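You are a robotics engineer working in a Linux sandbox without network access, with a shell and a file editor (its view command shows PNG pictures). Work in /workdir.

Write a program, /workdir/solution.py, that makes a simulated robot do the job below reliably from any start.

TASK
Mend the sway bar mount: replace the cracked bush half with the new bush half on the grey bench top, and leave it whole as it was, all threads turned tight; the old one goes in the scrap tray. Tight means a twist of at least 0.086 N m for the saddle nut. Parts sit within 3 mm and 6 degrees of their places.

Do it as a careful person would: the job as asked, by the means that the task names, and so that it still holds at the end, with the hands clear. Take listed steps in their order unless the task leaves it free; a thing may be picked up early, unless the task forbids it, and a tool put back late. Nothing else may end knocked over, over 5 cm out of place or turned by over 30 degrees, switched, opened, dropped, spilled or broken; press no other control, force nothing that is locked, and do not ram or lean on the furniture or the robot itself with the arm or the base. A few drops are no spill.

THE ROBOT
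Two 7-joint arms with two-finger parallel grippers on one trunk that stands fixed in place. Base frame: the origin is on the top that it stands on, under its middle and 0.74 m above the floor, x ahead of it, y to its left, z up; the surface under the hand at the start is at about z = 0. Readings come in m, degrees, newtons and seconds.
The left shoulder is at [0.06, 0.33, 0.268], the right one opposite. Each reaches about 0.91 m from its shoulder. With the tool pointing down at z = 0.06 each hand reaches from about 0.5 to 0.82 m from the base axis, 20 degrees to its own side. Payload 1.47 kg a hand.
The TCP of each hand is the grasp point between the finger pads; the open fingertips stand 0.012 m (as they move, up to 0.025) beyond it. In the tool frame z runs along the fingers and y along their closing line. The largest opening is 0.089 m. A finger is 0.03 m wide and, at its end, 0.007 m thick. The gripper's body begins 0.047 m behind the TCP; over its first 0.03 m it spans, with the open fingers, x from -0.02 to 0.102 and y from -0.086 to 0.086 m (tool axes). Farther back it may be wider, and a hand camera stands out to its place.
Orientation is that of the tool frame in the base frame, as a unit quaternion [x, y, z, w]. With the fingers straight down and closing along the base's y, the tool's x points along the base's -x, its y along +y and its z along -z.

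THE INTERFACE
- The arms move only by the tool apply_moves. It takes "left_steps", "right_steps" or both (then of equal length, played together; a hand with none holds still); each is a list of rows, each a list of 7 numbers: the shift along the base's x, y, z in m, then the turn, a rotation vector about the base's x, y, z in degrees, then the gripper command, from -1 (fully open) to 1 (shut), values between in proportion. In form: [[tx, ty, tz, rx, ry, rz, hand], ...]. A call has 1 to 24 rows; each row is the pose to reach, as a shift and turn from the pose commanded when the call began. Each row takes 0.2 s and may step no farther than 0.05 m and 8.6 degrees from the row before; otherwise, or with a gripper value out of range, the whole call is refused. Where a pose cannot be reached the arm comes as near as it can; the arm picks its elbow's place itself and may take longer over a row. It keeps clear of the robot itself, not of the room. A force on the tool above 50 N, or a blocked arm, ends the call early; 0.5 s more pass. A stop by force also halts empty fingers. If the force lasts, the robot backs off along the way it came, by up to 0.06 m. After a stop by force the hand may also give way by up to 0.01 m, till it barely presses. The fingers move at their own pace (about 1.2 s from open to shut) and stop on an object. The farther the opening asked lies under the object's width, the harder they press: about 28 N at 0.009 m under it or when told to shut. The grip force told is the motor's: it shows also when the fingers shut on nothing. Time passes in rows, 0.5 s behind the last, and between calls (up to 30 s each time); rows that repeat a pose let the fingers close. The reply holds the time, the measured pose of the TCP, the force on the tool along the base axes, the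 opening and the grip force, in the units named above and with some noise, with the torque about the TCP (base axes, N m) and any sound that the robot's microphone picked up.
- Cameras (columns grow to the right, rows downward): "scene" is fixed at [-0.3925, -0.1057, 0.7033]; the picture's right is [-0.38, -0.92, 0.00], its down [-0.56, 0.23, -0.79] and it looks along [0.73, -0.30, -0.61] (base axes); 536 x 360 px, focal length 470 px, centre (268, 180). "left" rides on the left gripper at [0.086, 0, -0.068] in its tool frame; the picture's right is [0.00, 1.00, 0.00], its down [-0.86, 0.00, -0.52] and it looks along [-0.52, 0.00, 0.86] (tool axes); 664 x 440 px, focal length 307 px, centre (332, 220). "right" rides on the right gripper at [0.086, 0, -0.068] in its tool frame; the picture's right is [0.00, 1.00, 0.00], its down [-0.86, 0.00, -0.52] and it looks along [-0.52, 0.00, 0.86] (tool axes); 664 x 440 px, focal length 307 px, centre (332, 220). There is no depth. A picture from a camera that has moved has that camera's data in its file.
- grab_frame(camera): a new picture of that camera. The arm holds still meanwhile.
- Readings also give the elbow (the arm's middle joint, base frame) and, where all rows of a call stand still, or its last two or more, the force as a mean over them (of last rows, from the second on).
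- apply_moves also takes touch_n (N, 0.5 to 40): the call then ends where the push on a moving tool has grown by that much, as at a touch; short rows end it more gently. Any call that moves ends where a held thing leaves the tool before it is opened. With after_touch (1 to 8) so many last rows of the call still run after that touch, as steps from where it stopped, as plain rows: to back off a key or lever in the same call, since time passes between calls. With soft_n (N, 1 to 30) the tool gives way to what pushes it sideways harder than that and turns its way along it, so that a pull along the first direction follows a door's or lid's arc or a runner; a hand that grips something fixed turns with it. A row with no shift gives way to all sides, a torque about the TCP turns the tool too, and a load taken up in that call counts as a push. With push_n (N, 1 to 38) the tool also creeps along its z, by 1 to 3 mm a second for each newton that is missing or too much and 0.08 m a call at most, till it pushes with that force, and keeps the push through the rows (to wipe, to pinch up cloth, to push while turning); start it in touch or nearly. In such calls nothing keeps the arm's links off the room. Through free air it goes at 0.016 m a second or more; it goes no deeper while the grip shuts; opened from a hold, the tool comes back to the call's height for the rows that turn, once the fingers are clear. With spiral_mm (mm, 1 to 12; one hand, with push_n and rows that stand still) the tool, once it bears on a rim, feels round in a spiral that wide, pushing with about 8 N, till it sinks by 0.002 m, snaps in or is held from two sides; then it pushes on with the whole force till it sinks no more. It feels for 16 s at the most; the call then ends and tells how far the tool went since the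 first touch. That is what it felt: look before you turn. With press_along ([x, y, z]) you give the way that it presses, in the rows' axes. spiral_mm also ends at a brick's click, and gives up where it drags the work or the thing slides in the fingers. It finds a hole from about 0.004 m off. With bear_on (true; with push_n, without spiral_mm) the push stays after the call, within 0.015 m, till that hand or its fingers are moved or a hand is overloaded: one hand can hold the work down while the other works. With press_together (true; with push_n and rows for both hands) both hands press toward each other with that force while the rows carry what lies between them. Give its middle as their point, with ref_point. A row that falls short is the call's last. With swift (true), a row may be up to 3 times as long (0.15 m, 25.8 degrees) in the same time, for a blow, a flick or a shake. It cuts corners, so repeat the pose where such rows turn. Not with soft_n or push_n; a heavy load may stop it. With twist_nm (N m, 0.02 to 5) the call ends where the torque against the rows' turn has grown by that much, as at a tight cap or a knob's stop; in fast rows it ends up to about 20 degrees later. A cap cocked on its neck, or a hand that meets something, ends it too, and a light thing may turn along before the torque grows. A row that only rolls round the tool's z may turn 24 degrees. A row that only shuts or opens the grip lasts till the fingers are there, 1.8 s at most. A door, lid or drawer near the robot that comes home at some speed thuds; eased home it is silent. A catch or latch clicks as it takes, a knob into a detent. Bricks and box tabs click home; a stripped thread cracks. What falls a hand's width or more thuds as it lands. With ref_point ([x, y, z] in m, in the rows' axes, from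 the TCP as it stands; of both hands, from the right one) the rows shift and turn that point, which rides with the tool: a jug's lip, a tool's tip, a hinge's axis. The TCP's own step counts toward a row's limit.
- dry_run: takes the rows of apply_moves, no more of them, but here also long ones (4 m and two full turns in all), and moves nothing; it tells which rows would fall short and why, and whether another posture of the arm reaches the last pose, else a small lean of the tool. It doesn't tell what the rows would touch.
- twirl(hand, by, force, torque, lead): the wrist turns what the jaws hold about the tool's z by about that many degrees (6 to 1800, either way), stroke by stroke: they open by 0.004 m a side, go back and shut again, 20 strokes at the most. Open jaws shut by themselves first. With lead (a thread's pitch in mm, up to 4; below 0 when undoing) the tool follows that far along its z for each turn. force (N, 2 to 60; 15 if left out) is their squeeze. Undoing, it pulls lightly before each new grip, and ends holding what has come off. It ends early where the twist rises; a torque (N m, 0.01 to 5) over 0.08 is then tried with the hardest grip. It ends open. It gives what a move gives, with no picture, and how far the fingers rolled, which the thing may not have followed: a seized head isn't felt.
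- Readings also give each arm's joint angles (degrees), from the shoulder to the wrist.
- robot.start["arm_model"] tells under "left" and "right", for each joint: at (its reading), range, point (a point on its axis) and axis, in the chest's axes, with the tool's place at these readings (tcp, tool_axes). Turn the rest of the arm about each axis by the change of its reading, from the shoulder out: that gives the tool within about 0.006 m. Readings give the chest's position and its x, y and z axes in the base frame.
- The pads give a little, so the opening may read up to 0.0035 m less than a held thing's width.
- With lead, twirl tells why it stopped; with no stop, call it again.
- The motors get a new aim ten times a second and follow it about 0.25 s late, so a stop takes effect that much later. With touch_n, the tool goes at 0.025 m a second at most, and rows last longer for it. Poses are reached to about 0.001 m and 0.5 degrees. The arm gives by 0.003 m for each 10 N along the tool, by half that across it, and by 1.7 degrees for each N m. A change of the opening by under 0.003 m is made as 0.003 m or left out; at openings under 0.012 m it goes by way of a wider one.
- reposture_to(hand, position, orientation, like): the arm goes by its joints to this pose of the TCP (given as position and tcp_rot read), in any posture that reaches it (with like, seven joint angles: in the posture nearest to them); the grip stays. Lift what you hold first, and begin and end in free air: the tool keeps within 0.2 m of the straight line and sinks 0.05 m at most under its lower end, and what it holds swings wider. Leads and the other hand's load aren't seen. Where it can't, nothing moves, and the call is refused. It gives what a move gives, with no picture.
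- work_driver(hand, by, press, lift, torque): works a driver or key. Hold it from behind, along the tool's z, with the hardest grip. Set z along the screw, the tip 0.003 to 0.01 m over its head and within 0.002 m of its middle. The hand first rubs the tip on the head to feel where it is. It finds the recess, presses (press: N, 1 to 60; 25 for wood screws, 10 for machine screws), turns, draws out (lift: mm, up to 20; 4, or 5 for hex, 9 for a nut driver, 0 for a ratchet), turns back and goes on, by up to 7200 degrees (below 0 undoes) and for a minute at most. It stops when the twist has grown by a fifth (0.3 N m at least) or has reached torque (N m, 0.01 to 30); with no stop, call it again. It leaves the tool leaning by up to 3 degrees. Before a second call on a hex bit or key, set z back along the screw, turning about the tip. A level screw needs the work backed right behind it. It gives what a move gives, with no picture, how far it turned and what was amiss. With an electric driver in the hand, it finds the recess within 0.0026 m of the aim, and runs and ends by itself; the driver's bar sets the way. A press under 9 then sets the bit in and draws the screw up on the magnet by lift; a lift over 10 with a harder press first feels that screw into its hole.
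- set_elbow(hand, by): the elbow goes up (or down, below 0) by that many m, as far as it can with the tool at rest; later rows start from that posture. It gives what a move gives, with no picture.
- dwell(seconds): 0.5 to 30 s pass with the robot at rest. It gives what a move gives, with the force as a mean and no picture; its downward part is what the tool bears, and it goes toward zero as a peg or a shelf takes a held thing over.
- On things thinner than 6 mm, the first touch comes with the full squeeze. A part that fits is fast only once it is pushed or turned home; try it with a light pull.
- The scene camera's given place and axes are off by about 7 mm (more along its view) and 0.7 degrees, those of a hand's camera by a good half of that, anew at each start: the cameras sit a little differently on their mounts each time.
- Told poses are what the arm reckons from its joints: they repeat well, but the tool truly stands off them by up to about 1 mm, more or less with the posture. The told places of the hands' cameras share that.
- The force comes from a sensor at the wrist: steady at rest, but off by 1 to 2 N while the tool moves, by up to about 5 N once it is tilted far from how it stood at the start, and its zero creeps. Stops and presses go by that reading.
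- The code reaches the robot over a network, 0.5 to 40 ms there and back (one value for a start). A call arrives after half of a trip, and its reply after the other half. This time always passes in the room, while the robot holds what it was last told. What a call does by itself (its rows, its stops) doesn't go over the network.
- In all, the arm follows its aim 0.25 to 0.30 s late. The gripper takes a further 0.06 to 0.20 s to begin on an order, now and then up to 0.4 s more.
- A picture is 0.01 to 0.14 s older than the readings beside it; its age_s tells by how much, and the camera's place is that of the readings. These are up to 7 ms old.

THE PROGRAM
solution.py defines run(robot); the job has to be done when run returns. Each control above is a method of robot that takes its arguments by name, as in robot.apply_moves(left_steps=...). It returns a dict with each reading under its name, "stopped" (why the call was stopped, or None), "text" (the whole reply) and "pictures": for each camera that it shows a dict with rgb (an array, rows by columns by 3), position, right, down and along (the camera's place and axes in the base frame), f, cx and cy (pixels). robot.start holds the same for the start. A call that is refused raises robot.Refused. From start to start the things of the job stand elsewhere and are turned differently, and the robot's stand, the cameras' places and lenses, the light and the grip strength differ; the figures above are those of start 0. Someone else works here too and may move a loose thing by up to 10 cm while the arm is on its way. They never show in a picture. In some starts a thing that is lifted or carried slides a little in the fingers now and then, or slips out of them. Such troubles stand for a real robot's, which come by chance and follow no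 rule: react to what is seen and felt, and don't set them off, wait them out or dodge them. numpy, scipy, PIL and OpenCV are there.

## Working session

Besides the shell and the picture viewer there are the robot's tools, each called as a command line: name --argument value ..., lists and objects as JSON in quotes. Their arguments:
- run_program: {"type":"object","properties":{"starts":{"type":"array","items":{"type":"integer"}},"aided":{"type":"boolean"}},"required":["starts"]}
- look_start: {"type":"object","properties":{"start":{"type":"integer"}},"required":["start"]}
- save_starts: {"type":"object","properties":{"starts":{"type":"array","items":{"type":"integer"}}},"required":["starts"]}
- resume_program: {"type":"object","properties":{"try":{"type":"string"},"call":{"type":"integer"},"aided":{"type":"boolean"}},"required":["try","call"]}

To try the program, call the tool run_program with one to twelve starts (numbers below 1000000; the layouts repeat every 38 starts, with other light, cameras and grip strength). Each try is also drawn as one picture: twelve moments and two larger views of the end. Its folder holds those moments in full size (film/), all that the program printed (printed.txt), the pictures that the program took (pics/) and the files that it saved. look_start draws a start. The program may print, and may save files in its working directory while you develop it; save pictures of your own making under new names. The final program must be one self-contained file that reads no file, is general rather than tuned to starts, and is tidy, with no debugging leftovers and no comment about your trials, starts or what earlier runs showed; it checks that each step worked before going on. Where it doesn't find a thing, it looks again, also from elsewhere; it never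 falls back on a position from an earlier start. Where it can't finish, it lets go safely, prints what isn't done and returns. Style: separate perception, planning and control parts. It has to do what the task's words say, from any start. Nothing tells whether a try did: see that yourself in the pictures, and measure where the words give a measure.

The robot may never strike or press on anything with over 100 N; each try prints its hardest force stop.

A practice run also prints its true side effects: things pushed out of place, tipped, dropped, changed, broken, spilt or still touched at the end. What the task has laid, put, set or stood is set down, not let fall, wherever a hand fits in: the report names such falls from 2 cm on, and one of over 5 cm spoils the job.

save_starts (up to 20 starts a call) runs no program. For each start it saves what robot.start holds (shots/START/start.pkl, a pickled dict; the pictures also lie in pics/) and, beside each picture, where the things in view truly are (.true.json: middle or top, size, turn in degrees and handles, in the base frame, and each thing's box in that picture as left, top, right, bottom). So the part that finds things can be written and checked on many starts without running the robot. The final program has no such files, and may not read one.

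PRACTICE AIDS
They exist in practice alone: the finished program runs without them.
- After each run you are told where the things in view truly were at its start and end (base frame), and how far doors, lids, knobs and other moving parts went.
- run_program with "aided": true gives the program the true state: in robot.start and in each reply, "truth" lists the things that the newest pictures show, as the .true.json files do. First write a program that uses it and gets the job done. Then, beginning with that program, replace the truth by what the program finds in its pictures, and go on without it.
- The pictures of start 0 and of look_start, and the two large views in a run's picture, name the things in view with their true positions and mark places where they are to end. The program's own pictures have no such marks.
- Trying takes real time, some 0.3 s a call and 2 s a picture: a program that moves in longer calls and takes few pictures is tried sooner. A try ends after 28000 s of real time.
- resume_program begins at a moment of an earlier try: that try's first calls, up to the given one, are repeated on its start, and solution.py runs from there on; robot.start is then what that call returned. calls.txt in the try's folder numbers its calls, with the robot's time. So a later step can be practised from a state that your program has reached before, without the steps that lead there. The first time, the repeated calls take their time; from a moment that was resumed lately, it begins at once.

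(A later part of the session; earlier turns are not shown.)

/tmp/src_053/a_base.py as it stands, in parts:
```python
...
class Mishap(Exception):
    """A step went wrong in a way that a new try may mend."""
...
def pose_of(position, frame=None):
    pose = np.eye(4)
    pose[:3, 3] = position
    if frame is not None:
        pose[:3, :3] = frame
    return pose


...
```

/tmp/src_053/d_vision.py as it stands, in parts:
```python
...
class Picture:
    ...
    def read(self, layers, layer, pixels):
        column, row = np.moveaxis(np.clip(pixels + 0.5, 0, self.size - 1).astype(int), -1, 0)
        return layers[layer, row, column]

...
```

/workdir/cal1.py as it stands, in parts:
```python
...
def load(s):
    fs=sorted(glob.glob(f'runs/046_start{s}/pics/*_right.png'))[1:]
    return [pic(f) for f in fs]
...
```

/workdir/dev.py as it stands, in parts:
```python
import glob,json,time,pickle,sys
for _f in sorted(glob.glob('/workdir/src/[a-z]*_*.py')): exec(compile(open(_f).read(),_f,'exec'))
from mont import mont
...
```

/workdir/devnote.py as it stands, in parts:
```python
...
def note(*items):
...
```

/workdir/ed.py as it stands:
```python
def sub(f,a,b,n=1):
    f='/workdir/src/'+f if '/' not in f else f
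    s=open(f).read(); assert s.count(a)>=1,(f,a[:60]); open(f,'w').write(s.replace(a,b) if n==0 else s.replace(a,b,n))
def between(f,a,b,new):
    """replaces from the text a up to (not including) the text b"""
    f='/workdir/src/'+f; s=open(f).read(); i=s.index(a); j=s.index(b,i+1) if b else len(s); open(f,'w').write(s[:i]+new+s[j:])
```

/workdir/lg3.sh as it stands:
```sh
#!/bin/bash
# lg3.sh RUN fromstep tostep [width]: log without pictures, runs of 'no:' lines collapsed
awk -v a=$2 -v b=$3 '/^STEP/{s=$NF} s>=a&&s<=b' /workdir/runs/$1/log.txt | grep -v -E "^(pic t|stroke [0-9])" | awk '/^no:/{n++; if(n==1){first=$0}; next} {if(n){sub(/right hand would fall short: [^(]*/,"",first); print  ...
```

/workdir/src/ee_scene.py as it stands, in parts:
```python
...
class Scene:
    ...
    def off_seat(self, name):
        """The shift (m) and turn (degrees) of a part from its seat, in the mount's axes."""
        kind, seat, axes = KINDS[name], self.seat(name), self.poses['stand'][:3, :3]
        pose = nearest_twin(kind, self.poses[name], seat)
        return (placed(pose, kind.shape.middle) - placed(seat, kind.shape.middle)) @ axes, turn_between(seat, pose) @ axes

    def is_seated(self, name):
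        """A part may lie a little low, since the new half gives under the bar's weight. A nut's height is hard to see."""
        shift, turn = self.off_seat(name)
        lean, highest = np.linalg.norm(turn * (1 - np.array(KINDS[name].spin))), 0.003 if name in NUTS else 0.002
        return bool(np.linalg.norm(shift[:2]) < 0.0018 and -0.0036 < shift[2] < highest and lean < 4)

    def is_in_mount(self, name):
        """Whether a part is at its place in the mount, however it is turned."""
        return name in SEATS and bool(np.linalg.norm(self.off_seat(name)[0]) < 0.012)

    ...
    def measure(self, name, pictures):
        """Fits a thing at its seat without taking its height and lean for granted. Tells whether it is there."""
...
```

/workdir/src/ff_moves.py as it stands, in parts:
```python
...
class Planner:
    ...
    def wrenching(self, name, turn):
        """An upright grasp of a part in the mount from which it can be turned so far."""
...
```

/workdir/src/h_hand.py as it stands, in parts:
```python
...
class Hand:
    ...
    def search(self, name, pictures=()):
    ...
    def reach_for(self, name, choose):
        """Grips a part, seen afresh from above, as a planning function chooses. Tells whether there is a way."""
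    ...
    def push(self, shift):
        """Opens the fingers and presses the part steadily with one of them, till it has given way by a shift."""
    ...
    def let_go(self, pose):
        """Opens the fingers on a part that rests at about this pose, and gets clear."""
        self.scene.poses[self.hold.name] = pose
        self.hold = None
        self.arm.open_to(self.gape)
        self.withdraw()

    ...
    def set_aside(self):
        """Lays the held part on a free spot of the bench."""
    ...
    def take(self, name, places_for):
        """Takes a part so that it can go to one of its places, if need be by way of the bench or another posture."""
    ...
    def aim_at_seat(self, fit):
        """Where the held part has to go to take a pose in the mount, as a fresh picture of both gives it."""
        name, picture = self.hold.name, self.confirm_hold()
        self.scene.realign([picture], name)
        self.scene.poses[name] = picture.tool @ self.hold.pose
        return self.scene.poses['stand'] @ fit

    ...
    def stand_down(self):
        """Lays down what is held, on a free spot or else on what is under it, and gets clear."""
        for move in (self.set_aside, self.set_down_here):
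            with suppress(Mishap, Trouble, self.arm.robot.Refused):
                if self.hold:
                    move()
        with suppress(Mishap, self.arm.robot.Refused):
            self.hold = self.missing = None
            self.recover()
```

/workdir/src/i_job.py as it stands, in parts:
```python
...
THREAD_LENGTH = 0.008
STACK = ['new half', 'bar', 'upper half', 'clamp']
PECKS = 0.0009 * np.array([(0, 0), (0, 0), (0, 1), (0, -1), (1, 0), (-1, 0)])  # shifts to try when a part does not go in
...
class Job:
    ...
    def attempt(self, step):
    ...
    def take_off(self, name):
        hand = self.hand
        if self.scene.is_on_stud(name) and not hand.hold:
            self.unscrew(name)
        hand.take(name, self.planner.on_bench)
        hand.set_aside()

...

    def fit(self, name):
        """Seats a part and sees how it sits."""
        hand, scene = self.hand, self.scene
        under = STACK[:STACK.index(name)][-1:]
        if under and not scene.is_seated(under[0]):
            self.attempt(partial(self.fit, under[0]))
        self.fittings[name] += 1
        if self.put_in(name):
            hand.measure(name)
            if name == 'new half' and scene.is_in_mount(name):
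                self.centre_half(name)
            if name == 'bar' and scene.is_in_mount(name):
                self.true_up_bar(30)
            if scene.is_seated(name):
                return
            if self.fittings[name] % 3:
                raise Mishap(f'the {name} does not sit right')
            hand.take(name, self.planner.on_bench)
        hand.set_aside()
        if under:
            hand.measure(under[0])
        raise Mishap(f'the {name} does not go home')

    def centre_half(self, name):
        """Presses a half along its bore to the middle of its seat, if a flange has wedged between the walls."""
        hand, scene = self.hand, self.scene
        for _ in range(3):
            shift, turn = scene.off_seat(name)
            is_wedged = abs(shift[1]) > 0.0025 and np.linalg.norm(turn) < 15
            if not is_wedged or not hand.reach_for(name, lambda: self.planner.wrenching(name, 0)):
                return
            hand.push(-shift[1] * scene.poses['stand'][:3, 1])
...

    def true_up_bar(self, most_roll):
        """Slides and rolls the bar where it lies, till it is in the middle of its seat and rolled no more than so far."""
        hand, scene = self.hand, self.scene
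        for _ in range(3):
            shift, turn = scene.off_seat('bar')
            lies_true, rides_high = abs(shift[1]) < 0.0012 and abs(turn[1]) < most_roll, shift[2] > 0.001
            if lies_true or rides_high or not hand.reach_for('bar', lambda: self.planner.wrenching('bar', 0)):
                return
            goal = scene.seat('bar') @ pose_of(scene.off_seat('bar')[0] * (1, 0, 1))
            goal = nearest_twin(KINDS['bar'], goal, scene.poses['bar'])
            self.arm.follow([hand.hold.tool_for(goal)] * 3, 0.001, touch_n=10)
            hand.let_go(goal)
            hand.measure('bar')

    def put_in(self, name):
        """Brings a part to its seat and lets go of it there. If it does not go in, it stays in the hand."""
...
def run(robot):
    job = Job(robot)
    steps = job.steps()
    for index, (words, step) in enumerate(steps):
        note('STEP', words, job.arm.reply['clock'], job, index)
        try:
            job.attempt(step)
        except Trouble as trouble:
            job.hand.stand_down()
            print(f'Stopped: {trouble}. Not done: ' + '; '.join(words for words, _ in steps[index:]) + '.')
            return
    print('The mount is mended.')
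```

```bash
cd /workdir; cat > /tmp/a.py <<'E'
import glob,re,json,numpy as np
rows=[]
for d in sorted(glob.glob('/workdir/runs/04[6-9]_*')+glob.glob('/workdir/runs/05[0-3]_*')):
    try: L=open(d+'/log.txt').read().split('\n')
    except: continue
    fs=sorted(glob.glob(d+'/pics/*_right.json'))[1:]
    k=-1; last=None
    if len(fs)!=sum(l.startswith('pic') for l in L): continue
    for l in L:
        if l.startswith('pic'): k+=1
        vec=lambda s,i=0: np.array([float(x) for x in re.findall(r'\[([^\]]*)\]',s)[i].replace(',',' ').split()])
        if l.startswith('held new half'): held=vec(l)
        if l.startswith('slide'): sl=float(l.split()[1])
        if l.startswith('stand'): st=vec(l); yaw=float(re.search(r' y(\S+)',l)[1])
        if l.startswith('in line'): last=(held,st,yaw,np.array(json.load(open(fs[k]))['position']),sl)
        if l.startswith('measured new half') and last:
            h,s,y,cam,sl=last; last=None
            ax=np.array([-np.sin(np.radians(y)),np.cos(np.radians(y)),0]); ax*=np.sign((cam-s)@ax)
            rows.append((1000*(h-s)@ax,1000*(vec(l)-st)@ax,1000*(s-st)@ax,sl))
            print(d[14:],np.round(rows[-1],1))
r=np.array(rows); r=r[abs(r[:,1])<3]; print(len(r),r.mean(0).round(2),r.std(0).round(2)); print(np.corrcoef(r.T).round(2))
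E
python3 /tmp/a.py
```

```text
047_start14 [ 0.2  0.3 -0.4 -0.2]
047_start16 [ 0.2 -0.5 -0.1 -0.2]
047_start4 [ 0.5  0.1 -0.3  0. ]
047_start5 [ 0.3 -0.5 -0.4 -0.8]
047_start7 [ 0.6 -0.4  0.2  0.1]
047_start8 [ 0.5 -0.2 -0.2 -0.9]
048_start17 [-0.6  0.  -0.1 -0.3]
048_start18 [-0.4  0.3 -0.4 -0.2]
048_start19 [ 0.2 -0.9 -0.6 -0.5]
048_start21 [ 0.3 -0.4 -0.2 -0.9]
048_start22 [ 0.3 -0.8 -0.1 -0.6]
049_start23 [ 0.3 -0.6 -0.3  0.2]
049_start24 [-0.1 -0.7 -0.  -0.1]
049_start25 [ 0.3 -0.3 -0.5 -0.3]
049_start26 [ 0.3 -0.9 -0.1 -0.7]
049_start28 [ 0.4 -0.1 -0.2 -0.4]
049_start30 [ 0.4 -0.4 -0.7 -0.6]
049_start31 [-0.4 -0.6 -0.2 -0.4]
049_start7 [0.5 0.2 0.1 0.5]
053_start10 [-0.1  0.6 -0.3 -0.4]
053_start12 [-0.1 -0.2 -0.4 -0.9]
053_start15 [ 0.1 -1.1 -0.6 -0.2]
053_start20 [ 0.1  1.  -0.8 -0.5]
053_start27 [-0.  -4.1 -0.2 -0.6]
053_start29 [ 0.4 -0.6 -0.3 -0.6]
053_start32 [ 0.1 -0.3 -0.4  0. ]
053_start35 [ 0.1 -0.8 -0.5 -0.4]
26 [ 0.16 -0.3  -0.3  -0.35] [0.3  0.49 0.24 0.34]
[[ 1.   -0.14  0.12  0.07]
 [-0.14  1.   -0.12  0.16]
 [ 0.12 -0.12  1.    0.32]
 [ 0.07  0.16  0.32  1.  ]]
```

```bash
cd /workdir; cat > /tmp/e.py <<'E'
from ed import *
between('i_job.py',"    def fit(self, name):","    def true_up_bar(",'''    def fit(self, name):
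        """Seats a part and sees how it sits."""
        hand, scene = self.hand, self.scene
        under = STACK[:STACK.index(name)][-1:]
        if under and not scene.is_seated(under[0]):
            self.attempt(partial(self.fit, under[0]))
        self.fittings[name] += 1
        if self.press_home(name) or self.put_in(name):
            hand.measure(name)
            if name == 'bar' and scene.is_in_mount(name):
                self.true_up_bar(30)
            if scene.is_seated(name):
                return
            if self.fittings[name] % 3 or scene.is_wedged(name):
                raise Mishap(f'the {name} does not sit right')
            hand.take(name, self.planner.on_bench)
        hand.set_aside()
        if under:
            hand.measure(under[0])
        raise Mishap(f'the {name} does not go home')

    def press_home(self, name):
        """Presses a wedged half along its bore to the middle of its seat. Tells whether that was called for."""
        hand, scene = self.hand, self.scene
        if hand.hold or not scene.is_wedged(name) or not hand.reach_for(name, lambda: self.planner.wrenching(name, 0)):
            return False
        hand.push(-scene.off_seat(name)[0][1] * scene.poses['stand'][:3, 1])
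        hand.let_go(scene.seat(name))
        return True

''')
sub('ee_scene.py',"""    def is_in_mount(self, name):
""","""    def is_wedged(self, name):
        \"\"\"Whether it is the new half, down in its seat but with a flange between the seat's walls.\"\"\"
        shift, turn = self.off_seat(name)
        is_down = self.is_in_mount(name) and shift[2] < 0.004 and np.linalg.norm(turn) < 15
        return bool(name == 'new half' and is_down and abs(shift[1]) > 0.0025)

    def is_in_mount(self, name):
""")
sub('i_job.py',"""        hand = self.hand
        seat, lag = hand.aim_at_seat(fit), np.zeros(3)
""","""        hand = self.hand
        fit = pose_of(HALF_LEAD * self.arm.aim[:3, 0] @ self.scene.poses['stand'][:3, :3]) @ fit
        seat, lag = hand.aim_at_seat(fit), np.zeros(3)
""")
sub('i_job.py',"""STACK = [""","""HALF_LEAD = 0.0003  # m by which a squeezed half shows nearer to the camera than it is
STACK = [""")
E
PYTHONPATH=. python3 /tmp/e.py; ./build.sh devnote.py; cat build.sh; python3 -c "import solution"; rm -f log.txt
```

```text
2284 lines
#!/bin/bash
# build.sh [extra files]: concatenates src/ into solution.py
cd /workdir; python3 - "$@" <<'P'
import glob,sys
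parts=[open(f).read().strip('\n') for f in sorted(glob.glob('src/[a-z]*_*.py'))+sys.argv[1:]]
s='\n\n\n'.join(parts)+'\n'; compile(s,'solution.py','exec'); open('solution.py','w').write(s); print(len(s.splitlines()),'lines')
P
```

```bash
cd /workdir; cat > /tmp/e.py <<'E'
from ed import *
sub('i_job.py',"""        except Trouble as trouble:
            job.hand.stand_down()
""","""        except Exception as trouble:
            note('TROUBLE', repr(trouble), __import__('traceback').format_exc())
            job.hand.stand_down()
""")
sub('h_hand.py',"            with suppress(Mishap, Trouble, self.arm.robot.Refused):\n                if self.hold:","            with suppress(Exception):\n                if self.hold:")
E
PYTHONPATH=. python3 /tmp/e.py; cat > final.py <<'E'
"""builds the final solution.py: src without the note(...) lines"""
import glob,re,ast
parts=[open(f).read().strip('\n') for f in sorted(glob.glob('/workdir/src/[a-z]*_*.py'))]
s='\n\n\n'.join(parts)+'\n'
s=re.sub(r'(?m)^ *note\(.*\)\n','',s)
assert 'note' not in re.findall(r'\w+',s)
ast.parse(s); open('/workdir/solution.py','w').write(s)
print(len(s.splitlines()),'lines, longest',max(map(len,s.splitlines())))
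E
python3 final.py; ./build.sh devnote.py; cp -r src /tmp/src_064
```

```text
2216 lines, longest 128
2285 lines
```

run_program --starts '[65,73,50,58,71,72,74,75]'

```text
start 65: the program ran to its end; ended at 841 s after 556 calls; force stops 0; side effects: none; picture: runs/064_start65/film.png
truly, at the start (base frame, m): bush half middle [0.109, -0.007, 0.014], turned -107.0 degrees; bar stub middle [0.17, 0.17, 0.048], turned -90.0 degrees; bush half middle [0.17, 0.17, 0.063], turned -90.0 degrees; saddle clamp middle [0.17, 0.17, 0.066], turned -90.0 degrees; saddle nut middle [0.17, 0.236, 0.061], turned -90.0 degrees; saddle nut middle [0.17, 0.104, 0.061], turned -90.0 degrees; tray top [0.236, -0.177, 0.004], turned -73.0 degrees; leaflet middle [0.464, 0.248, 0.133], turned -79.0 degrees; scrap tray middle [0.236, -0.177, 0.015], turned -73.0 degrees
truly, at the end (base frame, m): bush half middle [0.171, 0.17, 0.034], turned -90.0 degrees; bar stub middle [0.171, 0.17, 0.047], turned -90.0 degrees; bush half middle [0.17, 0.17, 0.061], turned -90.0 degrees; saddle clamp middle [0.171, 0.17, 0.066], turned -90.0 degrees; saddle nut middle [0.17, 0.236, 0.061], turned -62.0 degrees; saddle nut middle [0.17, 0.104, 0.061], turned -125.0 degrees; cracked bush half middle [0.238, -0.175, 0.018], turned -140.0 degrees; tray top [0.236, -0.177, 0.004], turned -73.0 degrees; leaflet middle [0.464, 0.248, 0.133], turned -79.0 degrees; scrap tray middle [0.236, -0.177, 0.015], turned -73.0 degrees
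The mount is mended.

start 73: the program ran to its end; ended at 928 s after 625 calls; force stops 0; side effects: none; picture: runs/064_start73/film.png
truly, at the start (base frame, m): bush half middle [0.008, -0.116, 0.014], turned 118.0 degrees; bar stub middle [0.17, 0.17, 0.048], turned -90.0 degrees; bush half middle [0.17, 0.17, 0.063], turned -90.0 degrees; saddle clamp middle [0.17, 0.17, 0.066], turned -90.0 degrees; saddle nut middle [0.17, 0.236, 0.061], turned -90.0 degrees; saddle nut middle [0.17, 0.104, 0.061], turned -90.0 degrees; tray top [0.213, -0.09, 0.004], turned -81.0 degrees; leaflet middle [0.474, 0.25, 0.133], turned -82.0 degrees; scrap tray middle [0.213, -0.09, 0.015], turned -81.0 degrees
truly, at the end (base frame, m): bush half middle [0.171, 0.17, 0.032], turned 90.0 degrees; bar stub middle [0.17, 0.17, 0.047], turned -90.0 degrees; bush half middle [0.169, 0.17, 0.061], turned -90.0 degrees; saddle clamp middle [0.169, 0.17, 0.066], turned -90.0 degrees; saddle nut middle [0.17, 0.236, 0.061], turned -63.0 degrees; saddle nut middle [0.17, 0.104, 0.061], turned -122.0 degrees; cracked bush half middle [0.216, -0.091, 0.018], turned -120.0 degrees; tray top [0.213, -0.09, 0.004], turned -81.0 degrees; leaflet middle [0.474, 0.25, 0.133], turned -82.0 degrees; scrap tray middle [0.213, -0.09, 0.015], turned -81.0 degrees
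MISHAP the first nut left the fingers
MISHAP the bar left the fingers
MISHAP a move ended as short
MISHAP the cracked half is stuck
MISHAP the cracked half left the fingers
The mount is mended.

start 50: the program ran to its end; ended at 814 s after 473 calls; force stops 0; side effects: none; picture: runs/064_start50/film.png
truly, at the start (base frame, m): bush half middle [0.015, -0.206, 0.014], turned 133.0 degrees; bar stub middle [0.17, 0.07, 0.048], turned -90.0 degrees; bush half middle [0.17, 0.07, 0.063], turned -90.0 degrees; saddle clamp middle [0.17, 0.07, 0.066], turned -90.0 degrees; saddle nut middle [0.17, 0.136, 0.061], turned -90.0 degrees; saddle nut middle [0.17, 0.004, 0.061], turned -90.0 degrees; tray top [0.185, -0.115, 0.004], turned -174.0 degrees; leaflet middle [0.502, 0.159, 0.133], turned -89.0 degrees; scrap tray middle [0.185, -0.115, 0.015], turned -174.0 degrees
truly, at the end (base frame, m): bush half middle [0.171, 0.07, 0.034], turned 90.0 degrees; bar stub middle [0.17, 0.07, 0.047], turned -90.0 degrees; bush half middle [0.17, 0.07, 0.061], turned -90.0 degrees; saddle clamp middle [0.171, 0.07, 0.066], turned -90.0 degrees; saddle nut middle [0.17, 0.136, 0.061], turned -121.0 degrees; saddle nut middle [0.17, 0.004, 0.061], turned -64.0 degrees; cracked bush half middle [0.184, -0.114, 0.018], turned -120.0 degrees; tray top [0.185, -0.114, 0.004], turned -174.0 degrees; scrap tray middle [0.185, -0.114, 0.015], turned -174.0 degrees; leaflet middle [0.502, 0.159, 0.133], turned -89.0 degrees
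The mount is mended.

start 58: the program ran to its end; ended at 866 s after 548 calls; force stops 0; side effects: none; picture: runs/064_start58/film.png
truly, at the start (base frame, m): bush half middle [0.018, -0.182, 0.014], turned -31.0 degrees; bar stub middle [0.17, -0.03, 0.048], turned -90.0 degrees; bush half middle [0.17, -0.03, 0.063], turned -90.0 degrees; saddle clamp middle [0.17, -0.03, 0.066], turned -90.0 degrees; saddle nut middle [0.17, 0.036, 0.061], turned -90.0 degrees; saddle nut middle [0.17, -0.096, 0.061], turned -90.0 degrees; tray top [0.256, -0.291, 0.004], turned -95.0 degrees; leaflet middle [0.492, -0.118, 0.133], turned -95.0 degrees; scrap tray middle [0.256, -0.291, 0.015], turned -95.0 degrees
truly, at the end (base frame, m): bush half middle [0.17, -0.03, 0.032], turned -90.0 degrees; bar stub middle [0.171, -0.03, 0.047], turned -90.0 degrees; bush half middle [0.17, -0.03, 0.061], turned -90.0 degrees; saddle clamp middle [0.171, -0.03, 0.066], turned -90.0 degrees; saddle nut middle [0.17, 0.036, 0.061], turned -123.0 degrees; saddle nut middle [0.17, -0.096, 0.061], turned -142.0 degrees; cracked bush half middle [0.258, -0.29, 0.018], turned -160.0 degrees; tray top [0.256, -0.291, 0.004], turned -95.0 degrees; scrap tray middle [0.256, -0.291, 0.015], turned -95.0 degrees; leaflet middle [0.492, -0.118, 0.133], turned -95.0 degrees
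MISHAP the bar left the fingers
MISHAP the cracked half is stuck
MISHAP the second nut is not tight on its seat
The mount is mended.

start 71: the program ran to its end; ended at 740 s after 384 calls; force stops 0; side effects: none; picture: runs/064_start71/film.png
truly, at the start (base frame, m): bar stub middle [0.212, -0.255, 0.048], turned -45.0 degrees; bush half middle [0.212, -0.255, 0.063], turned -45.0 degrees; saddle clamp middle [0.212, -0.255, 0.066], turned -45.0 degrees; saddle nut middle [0.165, -0.208, 0.061], turned -45.0 degrees; saddle nut middle [0.259, -0.301, 0.061], turned -45.0 degrees; cracked bush half middle [0.212, -0.255, 0.034], turned -45.0 degrees; tray top [0.568, -0.34, 0.004], turned -8.0 degrees; leaflet middle [0.27, -0.001, 0.133], turned -51.0 degrees; scrap tray middle [0.568, -0.34, 0.015], turned -8.0 degrees
truly, at the end (base frame, m): bush half middle [0.211, -0.255, 0.034], turned 135.0 degrees; bar stub middle [0.212, -0.255, 0.048], turned -45.0 degrees; bush half middle [0.212, -0.255, 0.062], turned -45.0 degrees; saddle clamp middle [0.213, -0.255, 0.066], turned -45.0 degrees; saddle nut middle [0.165, -0.208, 0.061], turned 106.0 degrees; saddle nut middle [0.259, -0.301, 0.061], turned -75.0 degrees; tray top [0.568, -0.34, 0.004], turned -8.0 degrees; leaflet middle [0.27, -0.001, 0.133], turned -51.0 degrees; scrap tray middle [0.568, -0.34, 0.015], turned -8.0 degrees
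The mount is mended.

start 72: the program ran to its end; ended at 733 s after 385 calls; force stops 0; side effects: none; picture: runs/064_start72/film.png
truly, at the start (base frame, m): bush half middle [0.166, -0.452, 0.014], turned -1.0 degrees; bar stub middle [0.212, -0.255, 0.048], turned -45.0 degrees; bush half middle [0.212, -0.255, 0.063], turned -45.0 degrees; saddle clamp middle [0.212, -0.255, 0.066], turned -45.0 degrees; saddle nut middle [0.165, -0.208, 0.061], turned -45.0 degrees; saddle nut middle [0.259, -0.301, 0.061], turned -45.0 degrees; cracked bush half middle [0.212, -0.255, 0.034], turned -45.0 degrees; tray top [0.377, -0.428, 0.004], turned 26.0 degrees; leaflet middle [0.438, -0.093, 0.133], turned -61.0 degrees; scrap tray middle [0.377, -0.428, 0.015], turned 26.0 degrees
truly, at the end (base frame, m): bush half middle [0.211, -0.255, 0.034], turned 135.0 degrees; bar stub middle [0.212, -0.254, 0.047], turned -45.0 degrees; bush half middle [0.213, -0.255, 0.061], turned -45.0 degrees; saddle clamp middle [0.213, -0.255, 0.066], turned -45.0 degrees; saddle nut middle [0.165, -0.208, 0.061], turned 46.0 degrees; saddle nut middle [0.259, -0.301, 0.061], turned -20.0 degrees; cracked bush half middle [0.377, -0.429, 0.018], turned -80.0 degrees; tray top [0.377, -0.428, 0.004], turned 26.0 degrees; leaflet middle [0.438, -0.093, 0.133], turned -61.0 degrees; scrap tray middle [0.377, -0.428, 0.015], turned 26.0 degrees
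The mount is mended.

start 74: the program ran to its end; ended at 806 s after 421 calls; force stops 0; side effects: none; picture: runs/064_start74/film.png
truly, at the start (base frame, m): bush half middle [0.366, -0.348, 0.014], turned -48.0 degrees; bar stub middle [0.212, -0.255, 0.048], turned -45.0 degrees; bush half middle [0.212, -0.255, 0.063], turned -45.0 degrees; saddle clamp middle [0.212, -0.255, 0.066], turned -45.0 degrees; saddle nut middle [0.165, -0.208, 0.061], turned -45.0 degrees; saddle nut middle [0.259, -0.301, 0.061], turned -45.0 degrees; cracked bush half middle [0.212, -0.255, 0.034], turned -45.0 degrees; tray top [0.345, -0.526, 0.004], turned 2.0 degrees; leaflet middle [0.403, -0.128, 0.133], turned -58.0 degrees; scrap tray middle [0.345, -0.526, 0.015], turned 2.0 degrees
truly, at the end (base frame, m): bush half middle [0.212, -0.254, 0.034], turned 135.0 degrees; bar stub middle [0.212, -0.254, 0.048], turned -45.0 degrees; bush half middle [0.212, -0.255, 0.062], turned -45.0 degrees; saddle clamp middle [0.213, -0.255, 0.066], turned -45.0 degrees; saddle nut middle [0.165, -0.208, 0.061], turned 100.0 degrees; saddle nut middle [0.259, -0.301, 0.061], turned -83.0 degrees; cracked bush half middle [0.346, -0.524, 0.018], turned -100.0 degrees; tray top [0.346, -0.525, 0.004], turned 1.0 degrees; leaflet middle [0.403, -0.128, 0.133], turned -58.0 degrees; scrap tray middle [0.346, -0.525, 0.015], turned 1.0 degrees
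MISHAP the clamp left the fingers
MISHAP the bar left the fingers
The mount is mended.

start 75: the program ran to its end; ended at 738 s after 374 calls; force stops 0; side effects: none; picture: runs/064_start75/film.png
truly, at the start (base frame, m): bush half middle [0.291, -0.493, 0.014], turned -73.0 degrees; bar stub middle [0.212, -0.255, 0.048], turned -45.0 degrees; bush half middle [0.212, -0.255, 0.063], turned -45.0 degrees; saddle clamp middle [0.212, -0.255, 0.066], turned -45.0 degrees; saddle nut middle [0.165, -0.208, 0.061], turned -45.0 degrees; saddle nut middle [0.259, -0.301, 0.061], turned -45.0 degrees; cracked bush half middle [0.212, -0.255, 0.034], turned -45.0 degrees; tray top [0.484, -0.29, 0.004], turned -83.0 degrees; leaflet middle [0.3, 0.01, 0.133], turned -40.0 degrees; scrap tray middle [0.484, -0.29, 0.015], turned -83.0 degrees
truly, at the end (base frame, m): bush half middle [0.213, -0.254, 0.034], turned 135.0 degrees; bar stub middle [0.213, -0.254, 0.047], turned -45.0 degrees; bush half middle [0.213, -0.255, 0.062], turned -45.0 degrees; saddle clamp middle [0.213, -0.254, 0.066], turned -45.0 degrees; saddle nut middle [0.165, -0.208, 0.061], turned 102.0 degrees; saddle nut middle [0.259, -0.301, 0.061], turned -33.0 degrees; cracked bush half middle [0.483, -0.291, 0.018], turned -60.0 degrees; tray top [0.484, -0.29, 0.004], turned -83.0 degrees; leaflet middle [0.3, 0.01, 0.133], turned -40.0 degrees; scrap tray middle [0.484, -0.29, 0.015], turned -83.0 degrees
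The mount is mended.
```

```bash
cd /workdir; ./lg3.sh 064_start58 7 8 150 | grep -v -E "^(stand|down)"; ./lg3.sh 064_start58 14 14 150 | grep -v -E "^(down)"; echo; ./lg3.sh 064_start73 7 8 150 | grep -v -E "^(stand|down)"; ./lg3.sh 064_start71 15 15 150 | head -4
```

```text
STEP take the bar off 293.0 7
3x no: [0.2954, 0.0729, 0.0567] 0 (row 13: the arm can't take that pose from this posture; short by 0.02 m and 2.0 degrees; another posture of the arm
bar [ 0.1707 -0.03    0.0483] y-90.0 t2.6 e0.81 c0.97 n208 s0.86
grip bar 0.0608 27.5 [-0.3, 0.1, 1.2] 21.6602 [-0.2, 0.1, 0.6]
!! lost stopped in row 8 (right hand): the held thing left the tool; the commanded pose is now the measured one []
J right [0.1711, -0.0503, 0.1136] 32 22 [89.8, -44.8, -58.1, 180.1, -57.4, 12.3, -1.0]
MISHAP the bar left the fingers
found bar [ 0.171  -0.0303  0.0482] y-90.0 t3.8 e0.88 c0.99 n475 s0.92
bar [ 0.1709 -0.0304  0.0481] y-89.8 t3.9 e0.81 c0.97 n201 s0.86
grip bar 0.0608 27.4 [0.2, 0.1, 0.8] 21.7948 [-0.1122, -0.4647, 0.4243]
held bar [0.3058 0.0895 0.0318] y-120.1 t0.4 e0.78 c0.99 n185 s0.85 0.0608 [-0.2, -0.0, 0.2, -3.8, -0.9, -3.6]
bar [0.3063 0.0892 0.0229] y-120.1 t0.2 e0.79 c1.00 n197 s0.86
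STEP lay the cracked half in the tray 335.5 8
cracked half [ 0.1705 -0.0303  0.0487] y-89.8 t0.1 e0.88 c0.99 n146 s0.92
grip cracked half 0.0412 27.9 [2.1, -0.1, 0.4] 20.3864 [0.191, -0.0204, 0.0838]
MISHAP the cracked half is stuck
cracked half [ 0.1704 -0.0302  0.0491] y-90.0 t0.1 e0.86 c0.99 n143 s0.90
grip cracked half 0.0412 27.8 [0.18, -0.1, 0.42] 20.1564 [0.3255, -0.0378, 0.356]
held cracked half [ 0.2589 -0.2912  0.069 ] y-160.1 t0.2 e0.82 c0.93 n141 s0.85 0.0439 [-0.2, 0.0, -0.2, -4.3, 2.2, 1.0]
tray [ 2.604e-01 -2.922e-01 -1.000e-04] y84.4 t0.0 e0.79 c0.86 n125 s0.81
cracked half [ 0.2592 -0.2911  0.0327] y-160.1 t0.0 e0.83 c0.76 n175 s0.81
STEP tighten the second nut 690.8 14
second nut [ 0.2607 -0.11   -0.    ] y-80.9 t0.0 e0.79 c0.79 n125 s0.79
grip second nut 0.0167 28.5 [-0.11, -0.44, -0.2] 21.4385 [0.1472, 0.2101, 0.1846]
held second nut [ 0.1706 -0.0961  0.0826] y-29.9 t0.3 e0.69 c0.69 n70 s0.69 0.0167 [-0.1, 0.1, 0.0, 0.1, 0.3, 3.7]
stand [ 1.714e-01 -3.010e-02 -1.000e-04] y-89.8 t0.1 e0.74 c0.97 n299 s0.81 [0.9, -0.2, -0.3, -4.3, -5.2, 2.7]
pull 0.2 -8.35
stroke done 2.0 0.0 [-12.0, 1.1, -0.1]
stroke done 1.5 0.0 [-10.3, 3.5, -0.1]
stroke twist 1.0 0.0 [-0.5, -0.7, 0.0]
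twists -0.01 [0.0, 0.0, 0.01, -0.01, -0.01, 0.0, 0.02, 0.0, 0.0, 0.01, 0.0, 0.0, -0.02, 0.01, 0.01, 0.0, 0.01, 0.01, 0.01, 0.02, 0.01, 0.01, 0.01, 0.0
stand [ 0.1707 -0.0301 -0.0002] y-90.0 t0.1 e0.84 c0.93 n292 s0.87 [-0.7, 0.0, -0.1, 1.3, 3.3, -3.9]
second nut [ 0.1706 -0.0959  0.0534] y-97.7 t0.1 e0.77 c0.77 n125 s0.77
MISHAP the second nut is not tight on its seat
stand [ 1.71e-01 -3.05e-02 -1.00e-04] y-90.2 t0.3 e0.83 c0.99 n258 s0.88 [0.3, -0.4, 0.2, -1.2, 3.0, -3.3]
second nut [ 0.1708 -0.0963  0.0536] y-96.4 t0.3 e0.82 c0.82 n126 s0.82
grip second nut 0.0173 28.1 [-0.27, -0.51, 0.15] 48.968 [-0.4767, 0.3502, 0.2052]
stroke twist 0 -0.1 [0.1, 0.2, 0.0]
twists -0.02 [0.0, 0.0, 0.07, 0.18, 0.13, 0.13, 0.23, 0.14, 0.14, 0.17, 0.27, 0.36]
stand [ 0.1709 -0.0306 -0.0002] y-90.1 t0.1 e0.80 c0.97 n240 s0.86 [-0.1, -0.1, -0.2, 1.6, -3.1, 1.7]
second nut [ 0.1704 -0.0965  0.053 ] y-82.2 t0.1 e0.81 c0.81 n126 s0.81

STEP take the bar off 373.9 7
6x no: [0.1701, 0.1897, 0.082] 12 (row 5: the arm would meet the other arm; short by 0.007 m and 2.0 degrees; no clear posture reaches the last pose f
bar [0.1699 0.1704 0.0481] y-90.0 t2.4 e0.80 c0.96 n203 s0.85
grip bar 0.0609 27.9 [-2.0, -0.1, 4.0] 12.9486 [-0.1294, -0.1422, 0.5038]
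!! lost stopped in row 9 (right hand): the held thing left the tool; the commanded pose is now the measured one []
J right [0.1701, 0.1497, 0.126] 33 13 [-59.7, -4.2, 142.6, 141.7, 68.1, 6.5, -72.7]
MISHAP the bar left the fingers
found bar [0.1713 0.1688 0.0481] y-91.3 t6.3 e0.86 c1.00 n478 s0.91
bar [0.171  0.1699 0.0483] y-91.2 t7.2 e0.83 c0.97 n194 s0.88
grip bar 0.0609 27.4 [-2.0, 0.3, 3.0] 11.7827 [-0.1374, -0.1921, 0.249]
!! short None ["row 12 (row 12: the arm would meet the robot's body; short by 0.01 m and 1.0 degrees)"]
J right [0.3547, -0.2208, 0.0697] 24 21 [-135.2, 20.3, 155.9, 176.2, 29.0, -0.1, -49.8]
MISHAP a move ended as short
1x no: [0.3538, -0.2303, 0.059] 21 snag
held bar [ 0.4114 -0.2498  0.0319] y-179.9 t0.2 e0.79 c0.98 n186 s0.86 0.0609 [-0.2, -0.0, 0.2, 1.5, -0.2, 3.0]
bar [ 0.4119 -0.2496  0.0228] y-179.2 t1.5 e0.81 c0.99 n200 s0.87
STEP lay the cracked half in the tray 422.2 8
cracked half [0.1699 0.1701 0.049 ] y-91.4 t0.1 e0.83 c0.99 n144 s0.89
grip cracked half 0.0415 27.5 [-0.5, 0.0, 1.2] 11.0434 [-0.0047, -0.1258, 0.155]
MISHAP the cracked half is stuck
cracked half [0.1707 0.1698 0.0492] y-91.4 t0.1 e0.86 c1.00 n142 s0.90
grip cracked half 0.0447 28.2 [-1.9, -0.4, 1.2] 11.0912 [0.1, 0.7, -0.5]
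!! lost stopped in row 11 (right hand): the held thing left the tool; the commanded pose is now the measured one []
J right [0.1709, 0.1704, 0.0994] 0 11 [-66.6, -22.1, 141.7, 116.4, 18.4, 47.5, -23.8]
MISHAP the cracked half left the fingers
found cracked half [0.1702 0.1694 0.0491] y-89.1 t0.7 e0.88 c1.00 n357 s0.92
cracked half [0.1701 0.1698 0.0492] y-89.2 t0.7 e0.87 c0.99 n141 s0.91
grip cracked half 0.0415 27.2 [-0.5, -0.3, 0.8] 13.2118 [-0.0728, 0.0901, 0.2687]
held cracked half [ 0.2152 -0.0917  0.0686] y-120.6 t0.3 e0.88 c0.94 n146 s0.90 0.0444 [-0.5, -0.1, 0.0, -1.1, -7.1, 10.0]
tray [ 2.14e-01 -9.08e-02 -1.00e-04] y98.7 t0.0 e0.73 c0.96 n149 s0.80
cracked half [ 0.2155 -0.0908  0.0326] y-119.8 t0.0 e0.81 c0.73 n175 s0.78
STEP check the mount 708.5 15
tray [ 0.5681 -0.3411 -0.    ] y171.9 t0.1 e0.85 c0.69 n156 s0.79
cracked half [ 0.5679 -0.3404  0.0326] y-60.7 t0.0 e0.88 c1.00 n155 s0.92
stand [ 0.2122 -0.255  -0.    ] y-45.0 t0.2 e0.80 c0.94 n1302 s0.85 [0.0, -0.7, -0.1, -3.1, -0.3, -3.6]
```

View /workdir/runs/064_start71/film.png

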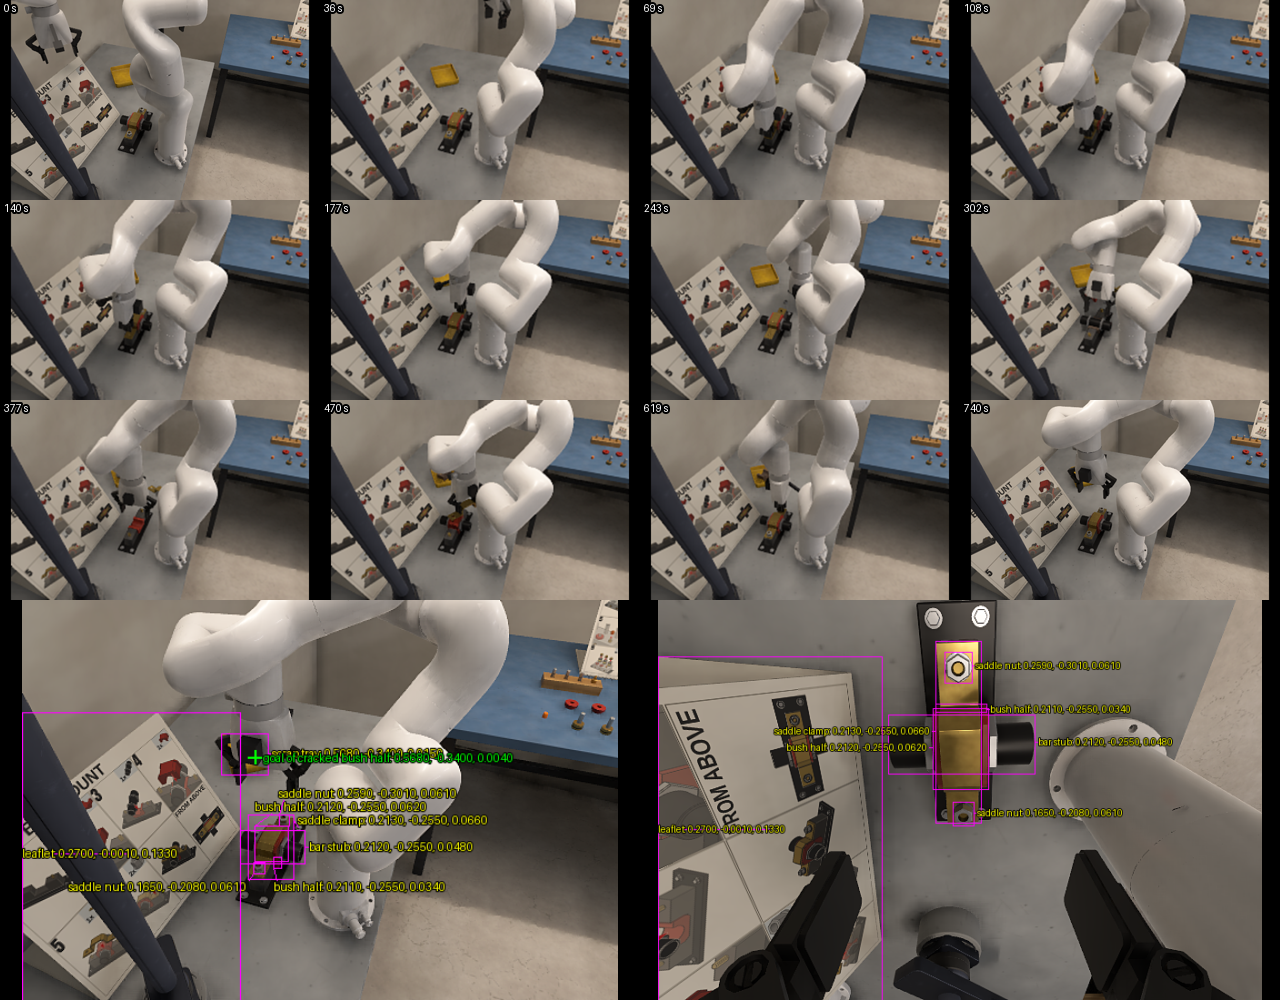

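```bash
cd /workdir; grep -h "^grip cracked" runs/04[6-9]_*/log.txt runs/05[0-3]*/log.txt runs/064*/log.txt | awk '{print $4}' | sort | uniq -c | tr '\n' ' '; echo; awk '$2>335 && $2<358 && $4!="dry_run"' runs/064_start58/calls.txt; cat > solution.py <<'E'
def p(l,r): print(l,r['clock'],r['right_position'],r['right_opening'],r.get('right_mean force',r['right_force']),r['right_wrist_torque'],(r['stopped'] or '')[:40] if 'stopped' in r else '')
def run(robot):
    p('s',robot.start)
    for k in range(12):
        r=robot.apply_moves(right_steps=[[0,0,0.0015,0,0,0,1]]*3); p(k,r)
        if r['stopped']: break
    robot.grab_frame(camera='right')
E
```

```text
      4 0.0304       1 0.0411       2 0.0412       2 0.0415       1 0.0418       1 0.0428       5 0.0435       6 0.0436       5 0.0437       7 0.044       8 0.0441       1 0.0447 
161 335.5 s apply_moves
162 335.5 s grab_frame
165 338.4 s apply_moves
166 338.4 s grab_frame
167 340.1 s apply_moves
168 342.5 s apply_moves
169 344.4 s apply_moves
171 345.7 s apply_moves
172 346.5 s apply_moves
173 347.4 s apply_moves
174 348.8 s apply_moves
175 349.6 s apply_moves
176 350.3 s apply_moves
179 351.6 s apply_moves
180 351.6 s grab_frame
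181 353.3 s apply_moves
182 355.3 s apply_moves
183 357.2 s apply_moves
```

resume_program --try "064_start58" --call 169

```text
start 58: the program ran to its end; ended at 358 s after 13 calls; force stops 0; side effects: bm worn is still touched; picture: runs/065_start58/film.png
truly, at the start (base frame, m): bush half middle [0.018, -0.182, 0.014], turned -31.0 degrees; bar stub middle [0.17, -0.03, 0.048], turned -90.0 degrees; bush half middle [0.17, -0.03, 0.063], turned -90.0 degrees; saddle clamp middle [0.17, -0.03, 0.066], turned -90.0 degrees; saddle nut middle [0.17, 0.036, 0.061], turned -90.0 degrees; saddle nut middle [0.17, -0.096, 0.061], turned -90.0 degrees; tray top [0.256, -0.291, 0.004], turned -95.0 degrees; leaflet middle [0.492, -0.118, 0.133], turned -95.0 degrees; scrap tray middle [0.256, -0.291, 0.015], turned -95.0 degrees
truly, at the end (base frame, m): 
s 344.4 [0.1708, -0.0302, 0.0464] 0.0412 [2.08, -0.12, 0.35] [-0.03, 0.17, 0.09] 
0 345.5 [0.1704, -0.0299, 0.0466] 0.0425 [3.05, -0.51, -2.42] [0.07, -0.19, -0.06] 
1 346.7 [0.17, -0.0302, 0.0483] 0.0439 [0.17, -0.32, -0.56] [0.05, 0.01, -0.02] 
2 347.8 [0.1703, -0.0299, 0.0503] 0.0439 [0.0, -0.3, -0.69] [0.06, -0.02, -0.01] 
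3 349.0 [0.1702, -0.0299, 0.0521] 0.0439 [0.04, -0.4, -0.75] [0.09, -0.01, -0.01] 
4 350.1 [0.1702, -0.0299, 0.053] 0.0439 [0.09, -0.5, -0.75] [0.09, 0.02, -0.01] 
5 351.3 [0.1702, -0.0302, 0.0549] 0.0439 [0.21, -0.39, -0.48] [0.07, 0.03, 0.0] 
6 352.4 [0.1704, -0.0304, 0.0566] 0.0439 [0.22, -0.24, -0.41] [0.07, 0.01, 0.0] 
7 353.6 [0.17, -0.0304, 0.0577] 0.0439 [0.11, 0.01, -0.5] [-0.01, 0.02, -0.01] 
8 354.8 [0.17, -0.0302, 0.0596] 0.0439 [0.1, -0.03, -0.59] [0.03, 0.0, -0.01] 
9 355.9 [0.1701, -0.0303, 0.0608] 0.0439 [0.04, -0.08, -0.62] [0.01, 0.01, -0.01] 
10 357.1 [0.1702, -0.0303, 0.0626] 0.0439 [0.0, 0.02, -0.62] [0.0, -0.01, -0.02] 
11 358.2 [0.17, -0.0303, 0.0641] 0.0439 [0.06, 0.0, -0.64] [0.03, 0.0, -0.01]
```

```bash
cd /workdir; ./build.sh devnote.py; grep -h -A1 "^stroke twist" runs/04[8-9]_*/log.txt runs/05[0-3]*/log.txt runs/06[04]*/log.txt | grep -v "^--" | paste - - | sed 's/\[[^]]*\]\ttwists/|/' | awk '{$1="";$2=""; print}' | cut -c1-90 | sort -n | awk 'NR%2==1 || NR>50'
```

```text
2285 lines
  0 -0.1 | -0.02 [0.0, 0.0, 0.07, 0.18, 0.13, 0.13, 0.23, 0.14, 0.14, 0.17, 0.27, 0.36]
  0.5 -0.12 | -0.01 [0.0, 0.0, 0.17, 0.11, 0.17, 0.22]
  0.75 -0.05 | 0.01 [0.0, 0.0, 0.13, 0.15, 0.1, 0.14, 0.15, 0.26, 0.26]
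  1.0 -0.01 | 0.01 [0.0, 0.0, 0.03, 0.11, 0.2, 0.14, 0.24, 0.23]
  1.0 -0.05 | 0.01 [0.0, 0.0, -0.08, -0.05, -0.01, 0.17, 0.2, 0.11, 0.27, 0.23]
  1.0 -0.06 | 0.02 [0.0, 0.0, 0.09, 0.08, 0.14, 0.15, 0.16, 0.16, 0.2, 0.21]
  1.0 -0.07 | -0.01 [0.0, 0.0, 0.05, 0.18, 0.11, 0.23, 0.16, 0.25, 0.26]
  1.0 -0.08 | 0.0 [0.0, 0.0, 0.03, 0.13, 0.09, 0.11, 0.1, 0.23, 0.24]
  1.0 -0.08 | 0.0 [0.0, 0.0, 0.12, 0.13, 0.13, 0.14, 0.14, 0.24, 0.26]
  1.0 -0.08 | 0.01 [0.0, 0.0, 0.13, 0.13, 0.17, 0.16, 0.23, 0.2]
  1.0 -0.09 | 0.0 [0.0, 0.0, -0.11, -0.09, 0.15, 0.2, 0.23]
  1.0 -0.09 | 0.01 [0.0, 0.0, 0.01, 0.14, 0.17, 0.2, 0.17, 0.15, 0.24, 0.19]
  1.0 -0.1 | -0.01 [0.0, 0.0, 0.18, 0.1, 0.21, 0.22]
  1.0 -0.1 | 0.01 [0.0, 0.0, -0.07, 0.11, 0.2, 0.04, 0.26, 0.08, 0.06, 0.09, 0.31, 0.11, 0
  1.0 -0.1 | 0.02 [0.0, 0.0, 0.11, 0.02, 0.19, 0.14, 0.23, 0.27]
  1.0 -0.11 | 0.0 [0.0, 0.0, 0.13, 0.23, 0.24]
  1.0 -0.11 | 0.01 [0.0, 0.0, 0.12, 0.19, 0.18]
  1.0 -0.12 | -0.01 [0.0, 0.0, 0.17, 0.08, 0.17, 0.26]
  1.0 -0.12 | 0.0 [0.0, 0.0, 0.19, 0.21]
  1.0 -0.12 | 0.01 [0.0, 0.0, 0.11, 0.06, -0.05, 0.17, 0.27, 0.16, 0.31, 0.06, 0.05, 0.34,
  1.0 -0.13 | -0.01 [0.0, 0.0, 0.14, 0.19, 0.13, 0.23, 0.19]
  1.0 -0.13 | 0.01 [0.0, 0.0, 0.14, 0.11, 0.17, 0.26, 0.27]
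  1.0 -0.13 | 0.01 [0.0, 0.0, 0.18, 0.16, 0.15, 0.22, 0.27]
  1.0 -0.14 | 0.0 [0.0, 0.0, 0.12, 0.18, 0.25]
  1.0 -0.14 | 0.0 [0.0, 0.0, 0.18, 0.2]
  1.0 -0.14 | 0.02 [0.0, 0.0, 0.2, -0.04, 0.01, 0.03, 0.25, 0.23]
  1.0 -0.15 | 0.01 [0.0, 0.0, 0.12, 0.2, 0.26]
  1.0 -0.15 | 0.01 [0.0, 0.0, 0.17, 0.21, 0.17, 0.26, 0.3]
  1.0 -0.17 | -0.01 [0.0, 0.0, 0.09, 0.16, 0.2, 0.15, 0.19, 0.2]
  1.0 -0.17 | -0.01 [0.0, 0.0, 0.18, 0.19]
  1.0 -0.17 | 0.0 [0.0, 0.0, 0.15, 0.23, 0.19]
  1.0 0.0 | -0.01 [0.0, 0.0, 0.01, -0.01, -0.01, 0.0, 0.02, 0.0, 0.0, 0.01, 0.0, 0.0, -0.0
  1.0 0.01 | 0.01 [0.0, 0.0, -0.01, -0.02, -0.02, 0.02, 0.01, -0.02, -0.01, 0.02, 0.02, -0
  1.0 0.07 | 0.01 [0.0, 0.0, -0.04, -0.1, 0.15, 0.03, 0.15, 0.2, 0.09, 0.16, 0.32, 0.16, 0
```

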